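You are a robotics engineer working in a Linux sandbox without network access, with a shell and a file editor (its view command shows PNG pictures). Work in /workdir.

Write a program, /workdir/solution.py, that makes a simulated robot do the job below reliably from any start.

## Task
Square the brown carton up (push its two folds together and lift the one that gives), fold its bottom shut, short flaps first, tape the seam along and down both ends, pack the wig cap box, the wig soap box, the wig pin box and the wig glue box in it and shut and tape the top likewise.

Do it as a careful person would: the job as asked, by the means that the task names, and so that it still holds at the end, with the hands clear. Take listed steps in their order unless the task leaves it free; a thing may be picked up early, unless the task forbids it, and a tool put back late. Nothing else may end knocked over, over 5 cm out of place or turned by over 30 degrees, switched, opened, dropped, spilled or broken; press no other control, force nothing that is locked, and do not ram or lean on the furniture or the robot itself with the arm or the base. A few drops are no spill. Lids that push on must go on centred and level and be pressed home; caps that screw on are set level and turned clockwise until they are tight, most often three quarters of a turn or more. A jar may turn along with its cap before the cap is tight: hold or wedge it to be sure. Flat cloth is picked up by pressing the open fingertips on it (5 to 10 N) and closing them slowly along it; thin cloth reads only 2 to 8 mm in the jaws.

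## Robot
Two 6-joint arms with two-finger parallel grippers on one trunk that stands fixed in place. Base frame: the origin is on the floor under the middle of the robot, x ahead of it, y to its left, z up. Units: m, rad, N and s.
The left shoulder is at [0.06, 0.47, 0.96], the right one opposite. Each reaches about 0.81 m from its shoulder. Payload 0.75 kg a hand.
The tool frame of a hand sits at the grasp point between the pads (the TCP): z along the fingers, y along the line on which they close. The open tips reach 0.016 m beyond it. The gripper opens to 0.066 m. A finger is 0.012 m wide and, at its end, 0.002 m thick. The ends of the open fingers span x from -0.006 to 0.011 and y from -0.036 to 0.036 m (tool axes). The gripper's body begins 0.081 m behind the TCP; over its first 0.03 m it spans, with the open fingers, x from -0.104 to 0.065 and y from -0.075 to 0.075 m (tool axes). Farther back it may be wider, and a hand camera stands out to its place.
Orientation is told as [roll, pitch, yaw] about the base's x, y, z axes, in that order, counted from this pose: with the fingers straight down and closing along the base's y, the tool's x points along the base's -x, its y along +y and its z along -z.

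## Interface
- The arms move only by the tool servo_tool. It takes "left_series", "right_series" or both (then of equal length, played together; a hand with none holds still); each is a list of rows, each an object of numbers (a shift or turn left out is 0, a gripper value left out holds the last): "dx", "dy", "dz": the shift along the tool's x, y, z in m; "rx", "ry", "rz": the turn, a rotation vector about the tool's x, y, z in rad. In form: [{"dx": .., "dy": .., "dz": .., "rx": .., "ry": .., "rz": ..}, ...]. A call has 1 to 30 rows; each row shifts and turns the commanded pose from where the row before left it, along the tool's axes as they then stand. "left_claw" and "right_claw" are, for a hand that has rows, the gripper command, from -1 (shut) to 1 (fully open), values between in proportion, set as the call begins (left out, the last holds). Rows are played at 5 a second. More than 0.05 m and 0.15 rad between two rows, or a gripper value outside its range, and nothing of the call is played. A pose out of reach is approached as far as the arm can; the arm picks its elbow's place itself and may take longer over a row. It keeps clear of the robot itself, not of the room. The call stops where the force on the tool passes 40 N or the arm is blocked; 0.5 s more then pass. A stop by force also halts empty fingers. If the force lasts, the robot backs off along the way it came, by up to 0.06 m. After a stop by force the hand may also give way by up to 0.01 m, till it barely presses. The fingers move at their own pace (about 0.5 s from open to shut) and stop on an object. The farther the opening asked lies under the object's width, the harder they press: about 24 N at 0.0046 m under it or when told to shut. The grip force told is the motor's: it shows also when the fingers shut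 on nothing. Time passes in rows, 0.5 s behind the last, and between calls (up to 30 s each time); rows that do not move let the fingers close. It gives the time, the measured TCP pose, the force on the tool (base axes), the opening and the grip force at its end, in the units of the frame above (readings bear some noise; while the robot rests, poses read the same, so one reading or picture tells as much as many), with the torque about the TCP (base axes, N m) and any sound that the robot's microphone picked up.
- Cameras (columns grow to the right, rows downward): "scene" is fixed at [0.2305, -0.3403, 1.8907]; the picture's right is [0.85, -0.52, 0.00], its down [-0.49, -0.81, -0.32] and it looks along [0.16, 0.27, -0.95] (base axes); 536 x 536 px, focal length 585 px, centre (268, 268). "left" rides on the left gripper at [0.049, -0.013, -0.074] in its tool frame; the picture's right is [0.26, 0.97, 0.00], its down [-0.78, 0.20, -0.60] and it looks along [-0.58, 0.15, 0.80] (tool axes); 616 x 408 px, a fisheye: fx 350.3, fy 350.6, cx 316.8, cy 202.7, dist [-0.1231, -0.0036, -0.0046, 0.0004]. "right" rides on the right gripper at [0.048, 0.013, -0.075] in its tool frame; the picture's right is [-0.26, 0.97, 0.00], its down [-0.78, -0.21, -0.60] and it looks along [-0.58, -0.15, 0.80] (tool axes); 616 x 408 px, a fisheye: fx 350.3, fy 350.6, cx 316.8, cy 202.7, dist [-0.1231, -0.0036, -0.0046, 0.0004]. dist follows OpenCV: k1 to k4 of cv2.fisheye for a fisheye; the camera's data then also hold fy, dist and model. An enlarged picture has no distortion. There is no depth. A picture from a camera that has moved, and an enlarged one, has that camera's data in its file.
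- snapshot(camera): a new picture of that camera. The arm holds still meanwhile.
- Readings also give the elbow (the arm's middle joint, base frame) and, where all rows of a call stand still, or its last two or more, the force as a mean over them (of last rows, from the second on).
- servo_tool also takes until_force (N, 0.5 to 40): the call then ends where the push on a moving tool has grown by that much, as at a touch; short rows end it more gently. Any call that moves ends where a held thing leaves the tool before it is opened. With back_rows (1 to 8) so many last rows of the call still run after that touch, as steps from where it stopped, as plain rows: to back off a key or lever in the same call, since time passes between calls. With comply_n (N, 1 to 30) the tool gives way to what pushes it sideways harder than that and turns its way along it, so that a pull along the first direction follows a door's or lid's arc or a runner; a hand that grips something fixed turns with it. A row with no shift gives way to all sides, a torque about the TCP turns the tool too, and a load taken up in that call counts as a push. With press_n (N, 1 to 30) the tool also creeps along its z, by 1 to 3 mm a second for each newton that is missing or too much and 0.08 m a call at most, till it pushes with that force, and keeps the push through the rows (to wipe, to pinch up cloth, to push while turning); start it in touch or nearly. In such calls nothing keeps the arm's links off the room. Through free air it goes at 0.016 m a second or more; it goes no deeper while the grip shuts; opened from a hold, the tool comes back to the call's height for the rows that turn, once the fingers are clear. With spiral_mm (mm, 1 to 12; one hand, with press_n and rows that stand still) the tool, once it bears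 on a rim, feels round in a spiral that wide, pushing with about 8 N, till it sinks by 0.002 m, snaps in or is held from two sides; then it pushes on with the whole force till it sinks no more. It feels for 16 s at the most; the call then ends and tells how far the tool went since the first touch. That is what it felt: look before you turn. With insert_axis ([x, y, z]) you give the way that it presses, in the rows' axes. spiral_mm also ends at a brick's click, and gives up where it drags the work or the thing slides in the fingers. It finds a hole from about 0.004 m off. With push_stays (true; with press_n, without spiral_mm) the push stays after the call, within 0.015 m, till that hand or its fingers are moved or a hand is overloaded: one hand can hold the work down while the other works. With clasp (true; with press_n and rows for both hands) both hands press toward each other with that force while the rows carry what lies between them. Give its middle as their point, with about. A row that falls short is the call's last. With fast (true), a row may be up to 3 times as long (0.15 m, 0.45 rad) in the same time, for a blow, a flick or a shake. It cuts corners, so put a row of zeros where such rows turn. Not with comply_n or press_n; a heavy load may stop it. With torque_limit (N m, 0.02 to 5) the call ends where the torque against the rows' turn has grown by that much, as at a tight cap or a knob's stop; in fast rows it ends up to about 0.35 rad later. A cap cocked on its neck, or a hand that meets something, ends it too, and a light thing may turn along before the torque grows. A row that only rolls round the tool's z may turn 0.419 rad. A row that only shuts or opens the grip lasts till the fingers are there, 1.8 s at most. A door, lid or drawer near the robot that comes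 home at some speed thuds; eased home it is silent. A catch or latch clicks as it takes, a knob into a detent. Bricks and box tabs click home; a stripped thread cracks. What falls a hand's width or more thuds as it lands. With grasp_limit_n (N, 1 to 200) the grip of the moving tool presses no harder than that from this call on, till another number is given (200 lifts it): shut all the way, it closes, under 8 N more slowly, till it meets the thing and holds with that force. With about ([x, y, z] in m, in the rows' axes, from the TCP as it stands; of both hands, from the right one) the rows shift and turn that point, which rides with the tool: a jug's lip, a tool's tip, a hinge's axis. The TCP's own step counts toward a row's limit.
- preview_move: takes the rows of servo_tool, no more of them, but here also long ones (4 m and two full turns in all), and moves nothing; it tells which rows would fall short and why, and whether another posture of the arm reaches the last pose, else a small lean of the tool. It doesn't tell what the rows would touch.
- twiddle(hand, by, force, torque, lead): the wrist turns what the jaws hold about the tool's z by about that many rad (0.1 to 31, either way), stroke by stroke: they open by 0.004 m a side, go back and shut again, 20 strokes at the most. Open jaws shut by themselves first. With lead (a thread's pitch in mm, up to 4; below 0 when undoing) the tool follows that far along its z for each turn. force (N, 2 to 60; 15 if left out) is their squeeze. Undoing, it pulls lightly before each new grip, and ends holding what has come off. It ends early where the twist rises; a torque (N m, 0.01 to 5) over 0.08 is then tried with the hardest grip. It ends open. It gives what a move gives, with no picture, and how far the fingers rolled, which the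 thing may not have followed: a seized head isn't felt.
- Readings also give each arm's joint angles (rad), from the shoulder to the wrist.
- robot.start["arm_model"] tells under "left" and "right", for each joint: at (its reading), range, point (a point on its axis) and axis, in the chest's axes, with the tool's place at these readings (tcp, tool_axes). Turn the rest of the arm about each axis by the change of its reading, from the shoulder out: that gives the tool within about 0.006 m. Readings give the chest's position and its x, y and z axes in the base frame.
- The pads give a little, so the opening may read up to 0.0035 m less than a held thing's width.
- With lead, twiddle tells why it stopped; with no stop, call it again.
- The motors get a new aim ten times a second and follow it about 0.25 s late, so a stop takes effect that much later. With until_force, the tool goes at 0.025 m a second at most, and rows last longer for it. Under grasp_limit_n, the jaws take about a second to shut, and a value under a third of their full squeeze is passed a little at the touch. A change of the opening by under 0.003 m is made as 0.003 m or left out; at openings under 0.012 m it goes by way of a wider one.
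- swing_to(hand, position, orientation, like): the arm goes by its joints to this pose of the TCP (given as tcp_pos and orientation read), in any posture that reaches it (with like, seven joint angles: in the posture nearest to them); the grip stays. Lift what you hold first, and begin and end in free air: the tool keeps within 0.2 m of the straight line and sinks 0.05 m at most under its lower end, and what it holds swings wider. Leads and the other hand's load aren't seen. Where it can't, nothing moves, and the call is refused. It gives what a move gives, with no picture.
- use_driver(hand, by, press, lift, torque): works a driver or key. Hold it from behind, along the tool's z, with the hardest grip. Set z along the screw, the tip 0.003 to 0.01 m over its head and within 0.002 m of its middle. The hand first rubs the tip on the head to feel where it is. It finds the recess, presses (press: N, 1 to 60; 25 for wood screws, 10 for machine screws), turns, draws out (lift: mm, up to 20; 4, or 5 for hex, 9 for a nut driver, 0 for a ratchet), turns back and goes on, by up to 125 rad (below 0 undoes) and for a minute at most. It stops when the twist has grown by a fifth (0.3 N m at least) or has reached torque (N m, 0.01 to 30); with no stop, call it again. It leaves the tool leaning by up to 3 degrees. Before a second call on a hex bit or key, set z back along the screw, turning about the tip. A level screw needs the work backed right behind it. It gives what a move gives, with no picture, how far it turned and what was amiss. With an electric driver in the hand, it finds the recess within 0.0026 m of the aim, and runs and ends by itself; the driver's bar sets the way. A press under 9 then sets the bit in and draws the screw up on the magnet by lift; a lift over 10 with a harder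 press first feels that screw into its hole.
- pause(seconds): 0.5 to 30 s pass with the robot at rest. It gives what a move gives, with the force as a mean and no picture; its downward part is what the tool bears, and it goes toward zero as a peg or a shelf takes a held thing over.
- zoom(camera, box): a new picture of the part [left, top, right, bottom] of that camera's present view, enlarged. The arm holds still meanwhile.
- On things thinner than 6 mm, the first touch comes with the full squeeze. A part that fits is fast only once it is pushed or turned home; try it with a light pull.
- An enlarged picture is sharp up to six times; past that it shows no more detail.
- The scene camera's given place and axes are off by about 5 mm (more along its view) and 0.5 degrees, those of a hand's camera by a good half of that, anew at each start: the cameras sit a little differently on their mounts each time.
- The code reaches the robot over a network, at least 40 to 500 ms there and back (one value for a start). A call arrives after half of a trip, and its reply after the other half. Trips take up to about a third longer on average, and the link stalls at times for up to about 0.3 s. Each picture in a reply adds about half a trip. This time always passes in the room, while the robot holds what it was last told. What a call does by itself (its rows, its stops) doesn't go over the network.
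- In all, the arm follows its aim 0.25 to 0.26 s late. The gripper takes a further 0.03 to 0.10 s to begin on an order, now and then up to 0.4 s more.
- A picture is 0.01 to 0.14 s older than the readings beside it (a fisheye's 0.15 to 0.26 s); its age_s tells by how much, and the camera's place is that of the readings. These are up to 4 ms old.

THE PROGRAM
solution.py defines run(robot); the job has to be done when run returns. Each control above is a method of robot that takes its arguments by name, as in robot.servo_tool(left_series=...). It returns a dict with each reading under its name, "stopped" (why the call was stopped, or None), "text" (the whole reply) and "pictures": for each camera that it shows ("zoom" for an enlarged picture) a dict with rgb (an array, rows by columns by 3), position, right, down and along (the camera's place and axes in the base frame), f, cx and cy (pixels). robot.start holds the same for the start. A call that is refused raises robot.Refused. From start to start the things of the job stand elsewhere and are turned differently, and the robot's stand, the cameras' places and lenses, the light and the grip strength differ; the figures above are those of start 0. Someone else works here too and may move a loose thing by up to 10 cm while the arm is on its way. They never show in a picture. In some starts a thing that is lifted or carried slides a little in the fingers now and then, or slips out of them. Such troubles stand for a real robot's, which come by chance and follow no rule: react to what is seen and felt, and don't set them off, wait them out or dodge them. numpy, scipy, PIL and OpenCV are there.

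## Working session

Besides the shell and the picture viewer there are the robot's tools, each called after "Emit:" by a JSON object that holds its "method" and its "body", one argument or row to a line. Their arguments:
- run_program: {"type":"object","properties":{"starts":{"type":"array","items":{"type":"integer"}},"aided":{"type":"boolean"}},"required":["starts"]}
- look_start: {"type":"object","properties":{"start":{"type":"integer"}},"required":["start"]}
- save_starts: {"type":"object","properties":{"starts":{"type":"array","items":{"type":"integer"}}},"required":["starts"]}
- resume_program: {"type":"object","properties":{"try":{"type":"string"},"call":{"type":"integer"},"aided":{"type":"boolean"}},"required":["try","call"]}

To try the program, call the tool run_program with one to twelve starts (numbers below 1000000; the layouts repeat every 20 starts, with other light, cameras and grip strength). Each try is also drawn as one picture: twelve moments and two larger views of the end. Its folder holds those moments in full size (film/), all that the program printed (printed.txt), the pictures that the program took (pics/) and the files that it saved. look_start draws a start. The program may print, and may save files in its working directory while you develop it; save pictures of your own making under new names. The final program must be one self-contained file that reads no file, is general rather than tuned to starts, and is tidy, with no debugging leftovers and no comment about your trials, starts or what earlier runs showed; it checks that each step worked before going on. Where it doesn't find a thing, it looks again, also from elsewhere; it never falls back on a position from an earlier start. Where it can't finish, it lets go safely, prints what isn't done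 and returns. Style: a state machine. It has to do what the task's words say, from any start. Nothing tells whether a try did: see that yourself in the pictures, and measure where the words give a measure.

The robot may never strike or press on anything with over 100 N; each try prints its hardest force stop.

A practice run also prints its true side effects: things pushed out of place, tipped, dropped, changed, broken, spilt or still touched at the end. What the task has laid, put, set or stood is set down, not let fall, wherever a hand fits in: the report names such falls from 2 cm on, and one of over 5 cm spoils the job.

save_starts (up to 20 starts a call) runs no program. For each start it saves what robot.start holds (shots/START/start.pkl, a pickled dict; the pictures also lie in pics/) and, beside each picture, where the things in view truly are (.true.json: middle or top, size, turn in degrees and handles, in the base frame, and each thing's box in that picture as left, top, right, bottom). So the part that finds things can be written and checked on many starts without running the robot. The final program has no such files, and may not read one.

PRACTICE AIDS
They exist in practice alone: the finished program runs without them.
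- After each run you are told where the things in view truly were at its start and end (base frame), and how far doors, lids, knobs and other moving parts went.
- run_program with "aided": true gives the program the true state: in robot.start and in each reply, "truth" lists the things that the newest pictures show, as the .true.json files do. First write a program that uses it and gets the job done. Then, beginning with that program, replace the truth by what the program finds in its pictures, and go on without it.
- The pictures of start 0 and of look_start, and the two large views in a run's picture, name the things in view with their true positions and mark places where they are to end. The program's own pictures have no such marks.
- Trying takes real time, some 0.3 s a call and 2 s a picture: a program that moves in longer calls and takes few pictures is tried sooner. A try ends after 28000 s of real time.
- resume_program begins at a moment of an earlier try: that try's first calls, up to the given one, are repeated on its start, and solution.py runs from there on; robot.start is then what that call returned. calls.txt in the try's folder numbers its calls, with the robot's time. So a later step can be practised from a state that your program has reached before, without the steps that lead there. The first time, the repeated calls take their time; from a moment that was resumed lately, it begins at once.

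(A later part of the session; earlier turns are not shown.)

Emit:
{"method": "run_program", "body": {
  "starts": [9,3,13,0,2,6],
  "aided": true
}}

```text
start 9: the program ran to its end; ended at 692 s after 313 calls; force stops 0; side effects: none; picture: runs/093_start9/film.png
truly, at the start (base frame, m): brown carton middle [0.4, 0.165, 0.742], turned -90.0 degrees; wig cap box middle [0.278, -0.202, 0.761], turned -97.0 degrees; brown carton inside top [0.355, 0.165, 0.818], turned -90.0 degrees; wig soap box middle [0.364, -0.209, 0.76], turned -95.0 degrees; wig pin box middle [0.446, -0.216, 0.758], turned -94.0 degrees; wig glue box middle [0.517, -0.222, 0.759], turned -92.0 degrees; brown carton left bottom flap middle [0.315, 0.2, 0.748], turned to 0.0 degrees (shut 90.0, open 0.0); brown carton front bottom flap middle [0.311, 0.165, 0.742], turned to 0.0 degrees (shut 90.0, open 0.0); brown carton left wall middle [0.4, 0.2, 0.748], turned to 2.0 degrees (shut 90.0, open 0.0); brown carton back bottom flap middle [0.311, 0.015, 0.751], turned to 0.0 degrees (shut 90.0, open 0.0); order tray middle [0.398, -0.212, 0.745], turned -95.0 degrees; brown carton back wall middle [0.4, 0.015, 0.751], turned to 178.0 degrees (shut 90.0, open 0.0); brown carton left top flap middle [0.485, 0.2, 0.748], turned to 0.0 degrees (shut 90.0, open 0.0); brown carton front top flap middle [0.489, 0.165, 0.742], turned to 0.0 degrees (shut 90.0, open 0.0); brown carton back top flap middle [0.489, 0.015, 0.751], turned to 0.0 degrees (shut 90.0, open 0.0); red tape gun middle [0.401, 0.418, 0.773], turned -4.0 degrees
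truly, at the end (base frame, m): brown carton middle [0.343, 0.169, 0.866], turned -146.0 degrees; wig cap box middle [0.278, -0.202, 0.761], turned -97.0 degrees; brown carton inside top [0.386, 0.106, 0.911], turned -146.0 degrees; wig soap box middle [0.364, -0.209, 0.76], turned -95.0 degrees; wig pin box middle [0.446, -0.216, 0.758], turned -94.0 degrees; wig glue box middle [0.517, -0.222, 0.759], turned -92.0 degrees; brown carton front bottom flap middle [0.355, 0.152, 0.949], turned to 33.7 degrees (shut 90.0, open 0.0); brown carton back bottom flap middle [0.432, 0.044, 0.955], turned to -0.2 degrees (shut 90.0, open 0.0); brown carton right bottom flap middle [0.326, 0.066, 0.91], turned to 94.4 degrees (shut 90.0, open 0.0); brown carton right wall middle [0.295, 0.043, 0.866], turned to 91.2 degrees (shut 90.0, open 0.0); brown carton left bottom flap middle [0.449, 0.148, 0.911], turned to 93.7 degrees (shut 90.0, open 0.0); brown carton back wall middle [0.432, 0.044, 0.866], turned to 88.8 degrees (shut 90.0, open 0.0); brown carton left wall middle [0.48, 0.17, 0.866], turned to 91.2 degrees (shut 90.0, open 0.0); brown carton right top flap middle [0.295, 0.044, 0.782], turned to 0.0 degrees (shut 90.0, open 0.0); red tape gun middle [0.401, 0.418, 0.773], turned -4.0 degrees; brown carton front top flap middle [0.343, 0.169, 0.778], turned to 0.8 degrees (shut 90.0, open 0.0)
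truly, parts that move: brown carton left bottom flap turns from 90 (shut) to 0 (open) degrees: 0 at the start, 0 to 156.3 on the way, 93.7 at the end; brown carton front bottom flap turns from 90 (shut) to 0 (open) degrees: 0 at the start, 0 to 34.9 on the way, 33.7 at the end; brown carton left wall turns from 90 (shut) to 0 (open) degrees: 2 at the start, 2 to 134.4 on the way, 91.2 at the end; brown carton back bottom flap turns from 90 (shut) to 0 (open) degrees: 0 at the start, -12.8 to 2 on the way, -0.2 at the end; brown carton back wall turns from 90 (shut) to 0 (open) degrees: 178 at the start, 45.6 to 178 on the way, 88.8 at the end; brown carton left top flap turns from 90 (shut) to 0 (open) degrees: 0 at the start, 0 to 0.1 on the way, 0.1 at the end; brown carton front top flap turns from 90 (shut) to 0 (open) degrees: 0 at the start, 0 to 2.7 on the way, 0.8 at the end; brown carton back top flap turns from 90 (shut) to 0 (open) degrees: 0 at the start, -1.1 to 1.4 on the way, 0.4 at the end
Stopped before 'spread' (last trouble: the flat carton doesn't open). Not done: shutting and taping the bottom, packing the wig cap box, packing the wig soap box, packing the wig pin box, packing the wig glue box, shutting and taping the top.
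END spread 0 4

start 3: the program ran to its end; ended at 383 s after 194 calls; force stops 0; side effects: none; picture: runs/093_start3/film.png
truly, at the start (base frame, m): brown carton middle [0.5, 0.265, 0.742], turned -90.0 degrees; wig cap box middle [0.386, -0.088, 0.761], turned -92.0 degrees; brown carton inside top [0.456, 0.265, 0.818], turned -90.0 degrees; wig soap box middle [0.472, -0.087, 0.76], turned -90.0 degrees; wig pin box middle [0.554, -0.087, 0.758], turned -89.0 degrees; wig glue box middle [0.626, -0.086, 0.759], turned -87.0 degrees; order tray middle [0.506, -0.087, 0.745], turned -90.0 degrees; brown carton right bottom flap middle [0.415, 0.08, 0.744], turned to -0.0 degrees (shut 90.0, open 0.0); brown carton left bottom flap middle [0.415, 0.3, 0.748], turned to 0.0 degrees (shut 90.0, open 0.0); brown carton back bottom flap middle [0.411, 0.115, 0.751], turned to 0.0 degrees (shut 90.0, open 0.0); brown carton front bottom flap middle [0.411, 0.265, 0.742], turned to 0.0 degrees (shut 90.0, open 0.0); brown carton left wall middle [0.5, 0.3, 0.748], turned to 2.0 degrees (shut 90.0, open 0.0); brown carton back wall middle [0.5, 0.115, 0.751], turned to 178.0 degrees (shut 90.0, open 0.0); brown carton left top flap middle [0.585, 0.3, 0.748], turned to 0.0 degrees (shut 90.0, open 0.0); brown carton back top flap middle [0.589, 0.115, 0.751], turned to 0.0 degrees (shut 90.0, open 0.0); brown carton front top flap middle [0.589, 0.265, 0.742], turned to 0.0 degrees (shut 90.0, open 0.0)
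truly, at the end (base frame, m): brown carton middle [0.415, 0.291, 0.742], turned -98.0 degrees; wig cap box middle [0.385, -0.09, 0.761], turned -92.0 degrees; brown carton inside top [0.37, 0.297, 0.818], turned -98.0 degrees; wig soap box middle [0.471, -0.089, 0.76], turned -90.0 degrees; wig pin box middle [0.553, -0.088, 0.758], turned -88.0 degrees; wig glue box middle [0.625, -0.087, 0.759], turned -87.0 degrees; brown carton left bottom flap middle [0.335, 0.337, 0.748], turned to 0.2 degrees (shut 90.0, open 0.0); brown carton front bottom flap middle [0.327, 0.303, 0.742], turned to 0.1 degrees (shut 90.0, open 0.0); brown carton left wall middle [0.419, 0.326, 0.748], turned to 2.0 degrees (shut 90.0, open 0.0); brown carton right bottom flap middle [0.305, 0.119, 0.744], turned to -0.0 degrees (shut 90.0, open 0.0); brown carton right wall middle [0.389, 0.107, 0.744], turned to 2.0 degrees (shut 90.0, open 0.0); red tape gun middle [0.502, 0.509, 0.773], turned -2.0 degrees; brown carton back bottom flap middle [0.306, 0.155, 0.751], turned to 0.4 degrees (shut 90.0, open 0.0); brown carton back wall middle [0.394, 0.142, 0.751], turned to 178.0 degrees (shut 90.0, open 0.0); packing tray middle [0.506, 0.508, 0.745], turned -92.0 degrees; brown carton right top flap middle [0.473, 0.096, 0.744], turned to 0.1 degrees (shut 90.0, open 0.0)
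truly, parts that move: brown carton right bottom flap turns from 90 (shut) to 0 (open) degrees: -0 at the start, -0.1 to -0 on the way, -0 at the end; brown carton left bottom flap turns from 90 (shut) to 0 (open) degrees: 0 at the start, 0 to 0.4 on the way, 0.2 at the end; brown carton back bottom flap turns from 90 (shut) to 0 (open) degrees: 0 at the start, 0 to 0.6 on the way, 0.4 at the end; brown carton front bottom flap turns from 90 (shut) to 0 (open) degrees: 0 at the start, 0 to 0.1 on the way, 0.1 at the end; brown carton left wall turns from 90 (shut) to 0 (open) degrees: 2 at the start, 2 to 6.3 on the way, 2 at the end; brown carton back wall turns from 90 (shut) to 0 (open) degrees: 178 at the start, 173.7 to 178 on the way, 178 at the end; brown carton left top flap turns from 90 (shut) to 0 (open) degrees: 0 at the start, 0 to 0 on the way, 0 at the end; brown carton back top flap turns from 90 (shut) to 0 (open) degrees: 0 at the start, 0 to 0.5 on the way, 0.3 at the end
Stopped before 'square_up' (last trouble: the flat carton doesn't open). Not done: shutting and taping the bottom, packing the wig cap box, packing the wig soap box, packing the wig pin box, packing the wig glue box, shutting and taping the top.
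END square_up 0 4

start 13: the program ran to its end; ended at 1382 s after 629 calls; force stops 2, the hardest at 40 N; side effects: none; picture: runs/093_start13/film.png
truly, at the start (base frame, m): wig cap box middle [0.25, -0.207, 0.761], turned -107.0 degrees; brown carton inside top [0.303, 0.165, 0.818], turned -90.0 degrees; wig soap box middle [0.333, -0.228, 0.76], turned -105.0 degrees; wig pin box middle [0.413, -0.249, 0.758], turned -103.0 degrees; wig glue box middle [0.482, -0.267, 0.759], turned -102.0 degrees; brown carton left wall middle [0.348, 0.2, 0.748], turned to 2.0 degrees (shut 90.0, open 0.0); brown carton left bottom flap middle [0.263, 0.2, 0.748], turned to 0.0 degrees (shut 90.0, open 0.0); brown carton front bottom flap middle [0.259, 0.165, 0.742], turned to 0.0 degrees (shut 90.0, open 0.0); brown carton back wall middle [0.348, 0.015, 0.751], turned to 178.0 degrees (shut 90.0, open 0.0); brown carton left top flap middle [0.433, 0.2, 0.748], turned to 0.0 degrees (shut 90.0, open 0.0); brown carton front top flap middle [0.437, 0.165, 0.742], turned to 0.0 degrees (shut 90.0, open 0.0); brown carton back bottom flap middle [0.259, 0.015, 0.751], turned to 0.0 degrees (shut 90.0, open 0.0); brown carton back top flap middle [0.436, 0.015, 0.751], turned to 0.0 degrees (shut 90.0, open 0.0); brown carton right wall middle [0.347, -0.02, 0.744], turned to 2.0 degrees (shut 90.0, open 0.0); brown carton right bottom flap middle [0.263, -0.02, 0.744], turned to -0.0 degrees (shut 90.0, open 0.0); brown carton right top flap middle [0.432, -0.02, 0.744], turned to -0.0 degrees (shut 90.0, open 0.0)
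truly, at the end (base frame, m): brown carton middle [0.397, 0.14, 0.792], turned -14.0 degrees; wig cap box middle [0.388, 0.089, 0.761], turned -103.0 degrees; wig soap box middle [0.46, 0.079, 0.763], turned -104.0 degrees; wig pin box middle [0.323, 0.119, 0.761], turned -104.0 degrees; wig glue box middle [0.381, 0.095, 0.793], turned -102.0 degrees; brown carton back top flap middle [0.356, -0.047, 0.848], turned to -83.1 degrees (shut 90.0, open 0.0); brown carton front top flap middle [0.403, 0.163, 0.873], turned to -37.4 degrees (shut 90.0, open 0.0); brown carton left top flap middle [0.272, 0.093, 0.877], turned to -1.4 degrees (shut 90.0, open 0.0); brown carton back wall middle [0.365, -0.01, 0.792], turned to 92.6 degrees (shut 90.0, open 0.0); red tape gun middle [0.348, 0.438, 0.773], turned -4.0 degrees; order tray middle [0.366, -0.237, 0.745], turned -104.0 degrees; brown carton right top flap middle [0.49, 0.037, 0.877], turned to 0.3 degrees (shut 90.0, open 0.0); brown carton left wall middle [0.273, 0.093, 0.792], turned to 87.4 degrees (shut 90.0, open 0.0); packing tray middle [0.362, 0.436, 0.745], turned -95.0 degrees; brown carton back bottom flap middle [0.375, 0.027, 0.742], turned to 90.2 degrees (shut 90.0, open 0.0); brown carton left bottom flap middle [0.31, 0.085, 0.746], turned to 89.9 degrees (shut 90.0, open 0.0)
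truly, parts that move: brown carton left wall turns from 90 (shut) to 0 (open) degrees: 2 at the start, 2 to 135 on the way, 87.4 at the end; brown carton left bottom flap turns from 90 (shut) to 0 (open) degrees: 0 at the start, 0 to 156.5 on the way, 89.9 at the end; brown carton front bottom flap turns from 90 (shut) to 0 (open) degrees: 0 at the start, -7.4 to 90.6 on the way, 90.2 at the end; brown carton back wall turns from 90 (shut) to 0 (open) degrees: 178 at the start, 45 to 178 on the way, 92.6 at the end; brown carton left top flap turns from 90 (shut) to 0 (open) degrees: 0 at the start, -3.9 to 0 on the way, -1.4 at the end; brown carton front top flap turns from 90 (shut) to 0 (open) degrees: 0 at the start, -75.1 to 3.6 on the way, -37.4 at the end; brown carton back bottom flap turns from 90 (shut) to 0 (open) degrees: 0 at the start, -12.6 to 90.6 on the way, 90.2 at the end; brown carton back top flap turns from 90 (shut) to 0 (open) degrees: 0 at the start, -143.7 to 2.1 on the way, -83.1 at the end
Stopped before 'pack' (last trouble: the right hand can't get at its work). Not done: packing the wig glue box, shutting and taping the top.
END pack 1 1

start 0: the program ran to its end; ended at 406 s after 242 calls; force stops 0; side effects: none; picture: runs/093_start0/film.png
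truly, at the start (base frame, m): wig cap box middle [0.391, -0.276, 0.761], turned -79.0 degrees; brown carton inside top [0.455, 0.165, 0.818], turned -90.0 degrees; wig soap box middle [0.475, -0.256, 0.76], turned -78.0 degrees; wig pin box middle [0.555, -0.238, 0.758], turned -76.0 degrees; wig glue box middle [0.625, -0.222, 0.759], turned -75.0 degrees; brown carton front bottom flap middle [0.411, 0.165, 0.742], turned to 0.0 degrees (shut 90.0, open 0.0); brown carton left bottom flap middle [0.415, 0.2, 0.748], turned to 0.0 degrees (shut 90.0, open 0.0); brown carton back bottom flap middle [0.411, 0.015, 0.751], turned to 0.0 degrees (shut 90.0, open 0.0); brown carton left wall middle [0.5, 0.2, 0.748], turned to 2.0 degrees (shut 90.0, open 0.0); brown carton back wall middle [0.5, 0.015, 0.751], turned to 178.0 degrees (shut 90.0, open 0.0); brown carton right wall middle [0.5, -0.02, 0.744], turned to 2.0 degrees (shut 90.0, open 0.0); brown carton left top flap middle [0.585, 0.2, 0.748], turned to 0.0 degrees (shut 90.0, open 0.0); brown carton front top flap middle [0.589, 0.165, 0.742], turned to 0.0 degrees (shut 90.0, open 0.0); brown carton back top flap middle [0.589, 0.015, 0.751], turned to 0.0 degrees (shut 90.0, open 0.0); red tape gun middle [0.501, 0.411, 0.773], turned 3.0 degrees; packing tray middle [0.505, 0.411, 0.745], turned -87.0 degrees
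truly, at the end (base frame, m): brown carton middle [0.344, 0.172, 0.866], turned -146.0 degrees; wig cap box middle [0.391, -0.276, 0.761], turned -79.0 degrees; brown carton inside top [0.387, 0.109, 0.911], turned -146.0 degrees; wig soap box middle [0.475, -0.256, 0.76], turned -78.0 degrees; wig pin box middle [0.555, -0.238, 0.758], turned -76.0 degrees; wig glue box middle [0.625, -0.222, 0.759], turned -75.0 degrees; brown carton front bottom flap middle [0.361, 0.148, 0.941], turned to 51.3 degrees (shut 90.0, open 0.0); brown carton back bottom flap middle [0.408, 0.066, 0.941], turned to 51.4 degrees (shut 90.0, open 0.0); brown carton right bottom flap middle [0.324, 0.064, 0.91], turned to 94.5 degrees (shut 90.0, open 0.0); brown carton right wall middle [0.292, 0.044, 0.866], turned to 87.4 degrees (shut 90.0, open 0.0); brown carton left bottom flap middle [0.444, 0.15, 0.911], turned to 94.1 degrees (shut 90.0, open 0.0); brown carton back wall middle [0.425, 0.042, 0.866], turned to 92.6 degrees (shut 90.0, open 0.0); brown carton left wall middle [0.477, 0.17, 0.866], turned to 87.4 degrees (shut 90.0, open 0.0); brown carton right top flap middle [0.292, 0.044, 0.782], turned to -0.0 degrees (shut 90.0, open 0.0); brown carton front top flap middle [0.345, 0.171, 0.778], turned to 1.9 degrees (shut 90.0, open 0.0); brown carton back top flap middle [0.425, 0.042, 0.778], turned to -0.1 degrees (shut 90.0, open 0.0)
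truly, parts that move: brown carton front bottom flap turns from 90 (shut) to 0 (open) degrees: 0 at the start, -5.2 to 90.4 on the way, 51.3 at the end; brown carton left bottom flap turns from 90 (shut) to 0 (open) degrees: 0 at the start, 0 to 155.6 on the way, 94.1 at the end; brown carton back bottom flap turns from 90 (shut) to 0 (open) degrees: 0 at the start, -11.9 to 90.4 on the way, 51.4 at the end; brown carton left wall turns from 90 (shut) to 0 (open) degrees: 2 at the start, 2 to 135 on the way, 87.4 at the end; brown carton back wall turns from 90 (shut) to 0 (open) degrees: 178 at the start, 45 to 178 on the way, 92.6 at the end; brown carton right wall turns from 90 (shut) to 0 (open) degrees: 2 at the start, 2 to 135 on the way, 87.4 at the end; brown carton left top flap turns from 90 (shut) to 0 (open) degrees: 0 at the start, 0 to 0 on the way, 0 at the end; brown carton front top flap turns from 90 (shut) to 0 (open) degrees: 0 at the start, 0 to 3.1 on the way, 1.9 at the end
Stopped before 'fetch' (last trouble: the tape gun has been moved). Not done: shutting and taping the bottom, packing the wig cap box, packing the wig soap box, packing the wig pin box, packing the wig glue box, shutting and taping the top.
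END fetch 0 4

start 2: the program ran to its end; ended at 1290 s after 793 calls; force stops 1, the hardest at 40 N; side effects: pc gun on the floor; picture: runs/093_start2/film.png
truly, at the start (base frame, m): brown carton middle [0.5, 0.065, 0.742], turned -90.0 degrees; wig cap box middle [0.386, -0.372, 0.761], turned -78.0 degrees; brown carton inside top [0.455, 0.065, 0.818], turned -90.0 degrees; wig soap box middle [0.47, -0.351, 0.76], turned -76.0 degrees; wig pin box middle [0.549, -0.331, 0.758], turned -75.0 degrees; wig glue box middle [0.619, -0.313, 0.759], turned -73.0 degrees; brown carton left bottom flap middle [0.415, 0.1, 0.748], turned to 0.0 degrees (shut 90.0, open 0.0); brown carton front bottom flap middle [0.411, 0.065, 0.742], turned to 0.0 degrees (shut 90.0, open 0.0); brown carton back bottom flap middle [0.411, -0.085, 0.751], turned to 0.0 degrees (shut 90.0, open 0.0); brown carton left wall middle [0.5, 0.1, 0.748], turned to 2.0 degrees (shut 90.0, open 0.0); brown carton back wall middle [0.5, -0.085, 0.751], turned to 178.0 degrees (shut 90.0, open 0.0); order tray middle [0.503, -0.343, 0.745], turned -76.0 degrees; brown carton left top flap middle [0.585, 0.1, 0.748], turned to 0.0 degrees (shut 90.0, open 0.0); brown carton front top flap middle [0.589, 0.065, 0.742], turned to 0.0 degrees (shut 90.0, open 0.0); brown carton back top flap middle [0.589, -0.085, 0.751], turned to 0.0 degrees (shut 90.0, open 0.0); red tape gun middle [0.505, 0.308, 0.773], turned -1.0 degrees
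truly, at the end (base frame, m): brown carton middle [0.408, 0.098, 0.792], turned -17.0 degrees; wig cap box middle [0.393, 0.034, 0.761], turned -109.0 degrees; brown carton inside top [0.385, 0.024, 0.748], turned -17.0 degrees; wig soap box middle [0.455, 0.02, 0.763], turned -111.0 degrees; wig pin box middle [0.322, 0.08, 0.761], turned -114.0 degrees; wig glue box middle [0.388, 0.041, 0.793], turned -104.0 degrees; brown carton back top flap middle [0.363, -0.073, 0.874], turned to -37.1 degrees (shut 90.0, open 0.0); brown carton front top flap middle [0.414, 0.119, 0.874], turned to -35.1 degrees (shut 90.0, open 0.0); brown carton left top flap middle [0.28, 0.056, 0.877], turned to -1.3 degrees (shut 90.0, open 0.0); brown carton back wall middle [0.369, -0.051, 0.792], turned to 92.4 degrees (shut 90.0, open 0.0); brown carton right top flap middle [0.496, -0.009, 0.877], turned to 0.0 degrees (shut 90.0, open 0.0); brown carton left wall middle [0.281, 0.055, 0.792], turned to 87.6 degrees (shut 90.0, open 0.0); packing tray middle [0.51, 0.308, 0.745], turned -91.0 degrees; brown carton back bottom flap middle [0.38, -0.015, 0.742], turned to 90.1 degrees (shut 90.0, open 0.0); brown carton right wall middle [0.496, -0.009, 0.792], turned to 87.6 degrees (shut 90.0, open 0.0); brown carton left bottom flap middle [0.318, 0.046, 0.746], turned to 89.8 degrees (shut 90.0, open 0.0)
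truly, parts that move: brown carton left bottom flap turns from 90 (shut) to 0 (open) degrees: 0 at the start, 0 to 156.9 on the way, 89.8 at the end; brown carton front bottom flap turns from 90 (shut) to 0 (open) degrees: 0 at the start, -3.2 to 90.5 on the way, 90.1 at the end; brown carton back bottom flap turns from 90 (shut) to 0 (open) degrees: 0 at the start, -9.9 to 90.6 on the way, 90.1 at the end; brown carton left wall turns from 90 (shut) to 0 (open) degrees: 2 at the start, 2 to 135 on the way, 87.6 at the end; brown carton back wall turns from 90 (shut) to 0 (open) degrees: 178 at the start, 45 to 178 on the way, 92.4 at the end; brown carton left top flap turns from 90 (shut) to 0 (open) degrees: 0 at the start, -1.3 to 0.3 on the way, -1.3 at the end; brown carton front top flap turns from 90 (shut) to 0 (open) degrees: 0 at the start, -72.4 to 4.5 on the way, -35.1 at the end; brown carton back top flap turns from 90 (shut) to 0 (open) degrees: 0 at the start, -75.1 to 1.3 on the way, -37.1 at the end
Stopped before 'retreat' (last trouble: the wig glue box has been moved). Not done: packing the wig glue box, shutting and taping the top, putting the tape gun back.
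END retreat 1 1

start 6: the program ran to its end; ended at 401 s after 193 calls; force stops 1, the hardest at 45 N; side effects: none; picture: runs/093_start6/film.png
truly, at the start (base frame, m): brown carton middle [0.35, 0.265, 0.742], turned -90.0 degrees; wig cap box middle [0.219, -0.114, 0.761], turned -91.0 degrees; brown carton inside top [0.306, 0.265, 0.818], turned -90.0 degrees; wig soap box middle [0.305, -0.112, 0.76], turned -89.0 degrees; wig pin box middle [0.387, -0.109, 0.758], turned -87.0 degrees; wig glue box middle [0.459, -0.107, 0.759], turned -86.0 degrees; red tape gun middle [0.362, 0.507, 0.773], turned -2.0 degrees; brown carton left wall middle [0.35, 0.3, 0.748], turned to 2.0 degrees (shut 90.0, open 0.0); brown carton left top flap middle [0.435, 0.3, 0.748], turned to 0.0 degrees (shut 90.0, open 0.0); packing tray middle [0.367, 0.507, 0.745], turned -92.0 degrees; order tray middle [0.339, -0.111, 0.745], turned -88.0 degrees; brown carton front top flap middle [0.439, 0.265, 0.742], turned to 0.0 degrees (shut 90.0, open 0.0); brown carton left bottom flap middle [0.265, 0.3, 0.748], turned to 0.0 degrees (shut 90.0, open 0.0); brown carton back wall middle [0.35, 0.115, 0.751], turned to 178.0 degrees (shut 90.0, open 0.0); brown carton right bottom flap middle [0.265, 0.08, 0.744], turned to -0.0 degrees (shut 90.0, open 0.0); brown carton front bottom flap middle [0.261, 0.265, 0.742], turned to 0.0 degrees (shut 90.0, open 0.0)
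truly, at the end (base frame, m): brown carton middle [0.382, 0.275, 0.742], turned -97.0 degrees; wig cap box middle [0.219, -0.114, 0.761], turned -91.0 degrees; brown carton inside top [0.337, 0.28, 0.818], turned -97.0 degrees; wig soap box middle [0.305, -0.112, 0.76], turned -89.0 degrees; wig pin box middle [0.387, -0.109, 0.758], turned -87.0 degrees; wig glue box middle [0.459, -0.107, 0.759], turned -86.0 degrees; red tape gun middle [0.362, 0.507, 0.773], turned -2.0 degrees; packing tray middle [0.367, 0.507, 0.745], turned -92.0 degrees; brown carton left bottom flap middle [0.302, 0.32, 0.748], turned to 0.1 degrees (shut 90.0, open 0.0); order tray middle [0.339, -0.111, 0.745], turned -88.0 degrees; brown carton right bottom flap middle [0.275, 0.102, 0.744], turned to -0.1 degrees (shut 90.0, open 0.0); brown carton right wall middle [0.359, 0.091, 0.744], turned to 2.0 degrees (shut 90.0, open 0.0); brown carton left wall middle [0.386, 0.31, 0.748], turned to 2.0 degrees (shut 90.0, open 0.0); brown carton front bottom flap middle [0.293, 0.286, 0.742], turned to 0.0 degrees (shut 90.0, open 0.0); brown carton back bottom flap middle [0.275, 0.137, 0.751], turned to 0.1 degrees (shut 90.0, open 0.0); brown carton back wall middle [0.364, 0.126, 0.751], turned to 178.0 degrees (shut 90.0, open 0.0)
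truly, parts that move: brown carton left wall turns from 90 (shut) to 0 (open) degrees: 2 at the start, 2 to 6.2 on the way, 2 at the end; brown carton left top flap turns from 90 (shut) to 0 (open) degrees: 0 at the start, 0 to 0 on the way, 0 at the end; brown carton front top flap turns from 90 (shut) to 0 (open) degrees: 0 at the start, 0 to 0.1 on the way, 0.1 at the end; brown carton left bottom flap turns from 90 (shut) to 0 (open) degrees: 0 at the start, 0 to 0.1 on the way, 0.1 at the end; brown carton back wall turns from 90 (shut) to 0 (open) degrees: 178 at the start, 173.8 to 178 on the way, 178 at the end; brown carton right bottom flap turns from 90 (shut) to 0 (open) degrees: -0 at the start, -0.1 to -0 on the way, -0.1 at the end; brown carton front bottom flap turns from 90 (shut) to 0 (open) degrees: 0 at the start, 0 to 0 on the way, 0 at the end; brown carton back top flap turns from 90 (shut) to 0 (open) degrees: 0 at the start, 0 to 0.5 on the way, 0.5 at the end
Stopped before 'square_up' (last trouble: a move was stopped: stopped in row 12 (right hand): the arm was blocked (hand on something outside); the commanded pose is now the measured one). Not done: shutting and taping the bottom, packing the wig cap box, packing the wig soap box, packing the wig pin box, packing the wig glue box, shutting and taping the top.
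END square_up 0 4
```

```bash
cd /workdir; cat tools/sl.py; C=1 python3 tools/sl.py 093_start3 | cut -c1-220 | head -70
```

```text
# compact log: sl.py RUN_startN [from call] [to call] ; flags env: R=1 roll lines, G=1 gun lines, C=1 check lines, F=1 found, P=1 plans
import sys,glob,re,os
E=lambda k:os.environ.get(k)
for d in sorted(glob.glob('/workdir/runs/%s'%sys.argv[1]) or glob.glob('/workdir/runs/%s*'%sys.argv[1])):
    a=int(sys.argv[2]) if len(sys.argv)>2 else 0; b=int(sys.argv[3]) if len(sys.argv)>3 else 9999
    n=0; out=[]; heard=''
    for l in open(d+'/log.txt'):
        l=l.rstrip(); m=re.search(r'\[(\d+) t\d+\]',l)
        if m: n=int(m.group(1))
        if not a<=n<=b: continue
        s=l.strip()
        if s.startswith('STATE'): out.append('\n%s@%d'%(s.split()[1],n) if s.split()[1] not in ('look','retreat','count','inspect') or E('S') else s.split()[1]+'@%d'%n)
        elif s.startswith('SEEN'):
            m=re.match(r'SEEN (\S+) (az\S+) ez (\S+) (co\S+) fl (\S+) (q\S+) (\S*) ?(?:\| true (\S+) (az\S+) ez \S+ (co\S+) fl (\S+))?',s); g=m.groups()
            t=' '.join(g[i] for i in (0,1,3,4,5))
            if g[7]:
                v=lambda x:[float(y) for y in re.findall(r'-?\d+',x)]
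                dp=max(abs(p-q) for p,q in zip(v(g[0]),v(g[7]))); da=abs(v(g[1])[0]-v(g[8])[0]); df=max(abs(p-q) for p,q in zip(v(g[4]),v(g[10]))); dc=abs(v(g[3])[0]-v(g[9])[0])
                if dp>6 or da>2 or df>6 or dc>3: t+=' !TRUE '+' '.join(g[7:])
            if E('S') or '!' in t or float(g[5][1:])<0.06: out.append('{'+t+'}')
        elif s.startswith(('TROUBLE','GIVE','END','tape [','Traceback','File','TypeError','ValueError','KeyError','IndexError','refused')): out.append('**'+s[:110].replace('the force on the tool passed its limit','force')+'**' if not s.startswith('tape') else s)
        elif s.startswith('..'):
            h=re.search(r"heard: ([^']*)",s); heard=h.group(1) if h else ''
            if h and re.search('thud|crack|click',heard): out.append('HEARD '+heard)
        elif s.startswith('HELD'): out.append(s)
        elif s.startswith('FOUND'):
            if E('F'): out.append('\n  '+s)
        elif s.startswith(('left (','right (','left 0','right 0')):
            c=float(re.search(r'cost (\S+)',s).group(1))
            if E('P') or c>14: out.append('\n  '+re.sub(r'np.float64|(?<=\.\d\d)\d+','',s.split(' [')[0]))
        elif s.startswith('travel'):
            if E('P') or float(s.split()[2])>10: out.append(s)
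        elif re.match(r'\[\d+ t\d+\] \[',s):
            if E('R'):
                m=re.match(r'\[(\d+) t\d+\] \[(.*?)\] L m (\S+) (?:F \S+ )?(w\S+) R m (\S+).*?(?:pivot (\S+) play (\S+) roller (\S+) lean (\S+) axis (\S+).*)?$',s); g=m.groups(); v=[float(x) for x in g[1].split(',')]
                out.append('\n  %s to %d,%d l%d: m %s %s R %s'%(g[0],v[0]*1000,v[1]*1000,v[2],g[2],g[3],g[4])+(' pv%s pl%s at %s l%s ax %s'%g[5:] if g[5] else '')+' '+heard)
            heard=''
        elif '| gun' in s:
            if E('G'): out.append('\n  '+re.sub(r' F [-0-9,]+| R m.*?(?= \|)| axis \S+| t\d+(?=\])','',s))
        elif E('C'): out.append('\n  '+re.sub(r' t\d+(?=\])| ez 0,0,10|array','',s)[:170])
    print('=====',d.split('/')[-1],' '.join(out))
===== 093_start3 
survey@0 
  calibrated 3854 8824 [([-0.1 ,  0.03,  0.35,  0.13,  0.76, -1.81, -5.12,  2.35,  4.68,  0.08,  0.35, -0.01]), ([ 0.04,  0.21,  0.15, -0.37,  1.45, -2.79, -2.21,  0.78,  1 look@51 {492,191,746 az90 co2 0,0,0,0 q0.07 !TR
drag@58 look@64 
square_up@72 
  table {'left': ([-2.9, 10.6, -2.3]), 'right': ([ -0.4, -10.1,   1.3])} 
  [84] pressed L m 0,0,0 w0 R m 1,0,-3 w0 | true 410,207,746 az86 ez 10,-1,0 co2 fl 0,0,0,0 
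  span 369.5 370.1 {'left': ([-2.9, 10.6, -2.3]), 'right': ([ 1.4, 10.4,  1.3])} 
  [85] opening L m 1,0,0 w0 R m -11,-8,-40 w0 | true 407,206,750 az84 ez 10,-1,0 co5 fl 0,0,0,0 **TROUBLE the flat carton doesn't open** retreat@85 look@88 {399,205,746 az85 co2 0,0,0,0 q0.07 !TRUE 407,206,746 az85 co2 0
square_up@95 
  table {'left': ([-2.6, 10.2, -2.4]), 'right': ([ -2.4, -13.8,  -1.5])} 
  [104] pressed L m 0,0,0 w0 R m 2,1,-1 w0 | true 408,213,746 az84 ez 10,-1,0 co2 fl 0,0,0,0 
  span 369.0 369.7 {'left': ([-2.6, 10.2, -2.4]), 'right': ([-0.3, 10.1,  0. ])} 
  [105] opening L m 1,-1,0 w0 R m -10,-7,-37 w0 | true 402,213,751 az82 ez 10,-1,0 co6 fl 0,0,0,0 **TROUBLE the flat carton doesn't open** retreat@105 look@108 
drag@115 look@121 {403,208,746 az85 co2 0,0,0,0 q0.08 !TRUE 411,207,746 az85 co2 0,0,0,0} 
square_up@128 
  table {'left': ([-2.9, 10.1, -2.5]), 'right': ([ -1.1, -12. ,  -1.2])} 
  [140] pressed L m 0,0,0 w0 R m 0,1,-3 w0 | true 413,215,747 az85 ez 10,-1,0 co2 fl 0,0,0,0 
  span 369.0 369.6 {'left': ([-2.9, 10.1, -2.5]), 'right': ([ 0.9, 10.3, -2.7])} 
  [141] opening L m 0,0,0 w0 R m -11,-7,-37 w0 | true 407,215,753 az83 ez 10,-1,0 co2 fl 0,0,0,0 **TROUBLE the flat carton doesn't open** retreat@141 look@144 
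drag@151 look@157 
square_up@164 
  table {'left': ([-2.4, 10.5, -2.5]), 'right': ([ -2.5, -13.7,  -1.1])} 
  [176] pressed L m 0,0,0 w0 R m 0,1,-4 w0 | true 408,216,747 az83 ez 10,-1,0 co2 fl 0,0,0,0 
  span 369.4 370.1 {'left': ([-2.4, 10.5, -2.5]), 'right': ([-0. , 10.4, -1.1])} 
  [177] opening L m 0,0,0 w0 R m -11,-8,-41 w0 | true 403,216,751 az82 ez 10,-1,0 co2 fl 0,0,0,0 **TROUBLE the flat carton doesn't open** retreat@177 look@180 **GIVE UP square_up the flat carton doesn't open** **END squa
```

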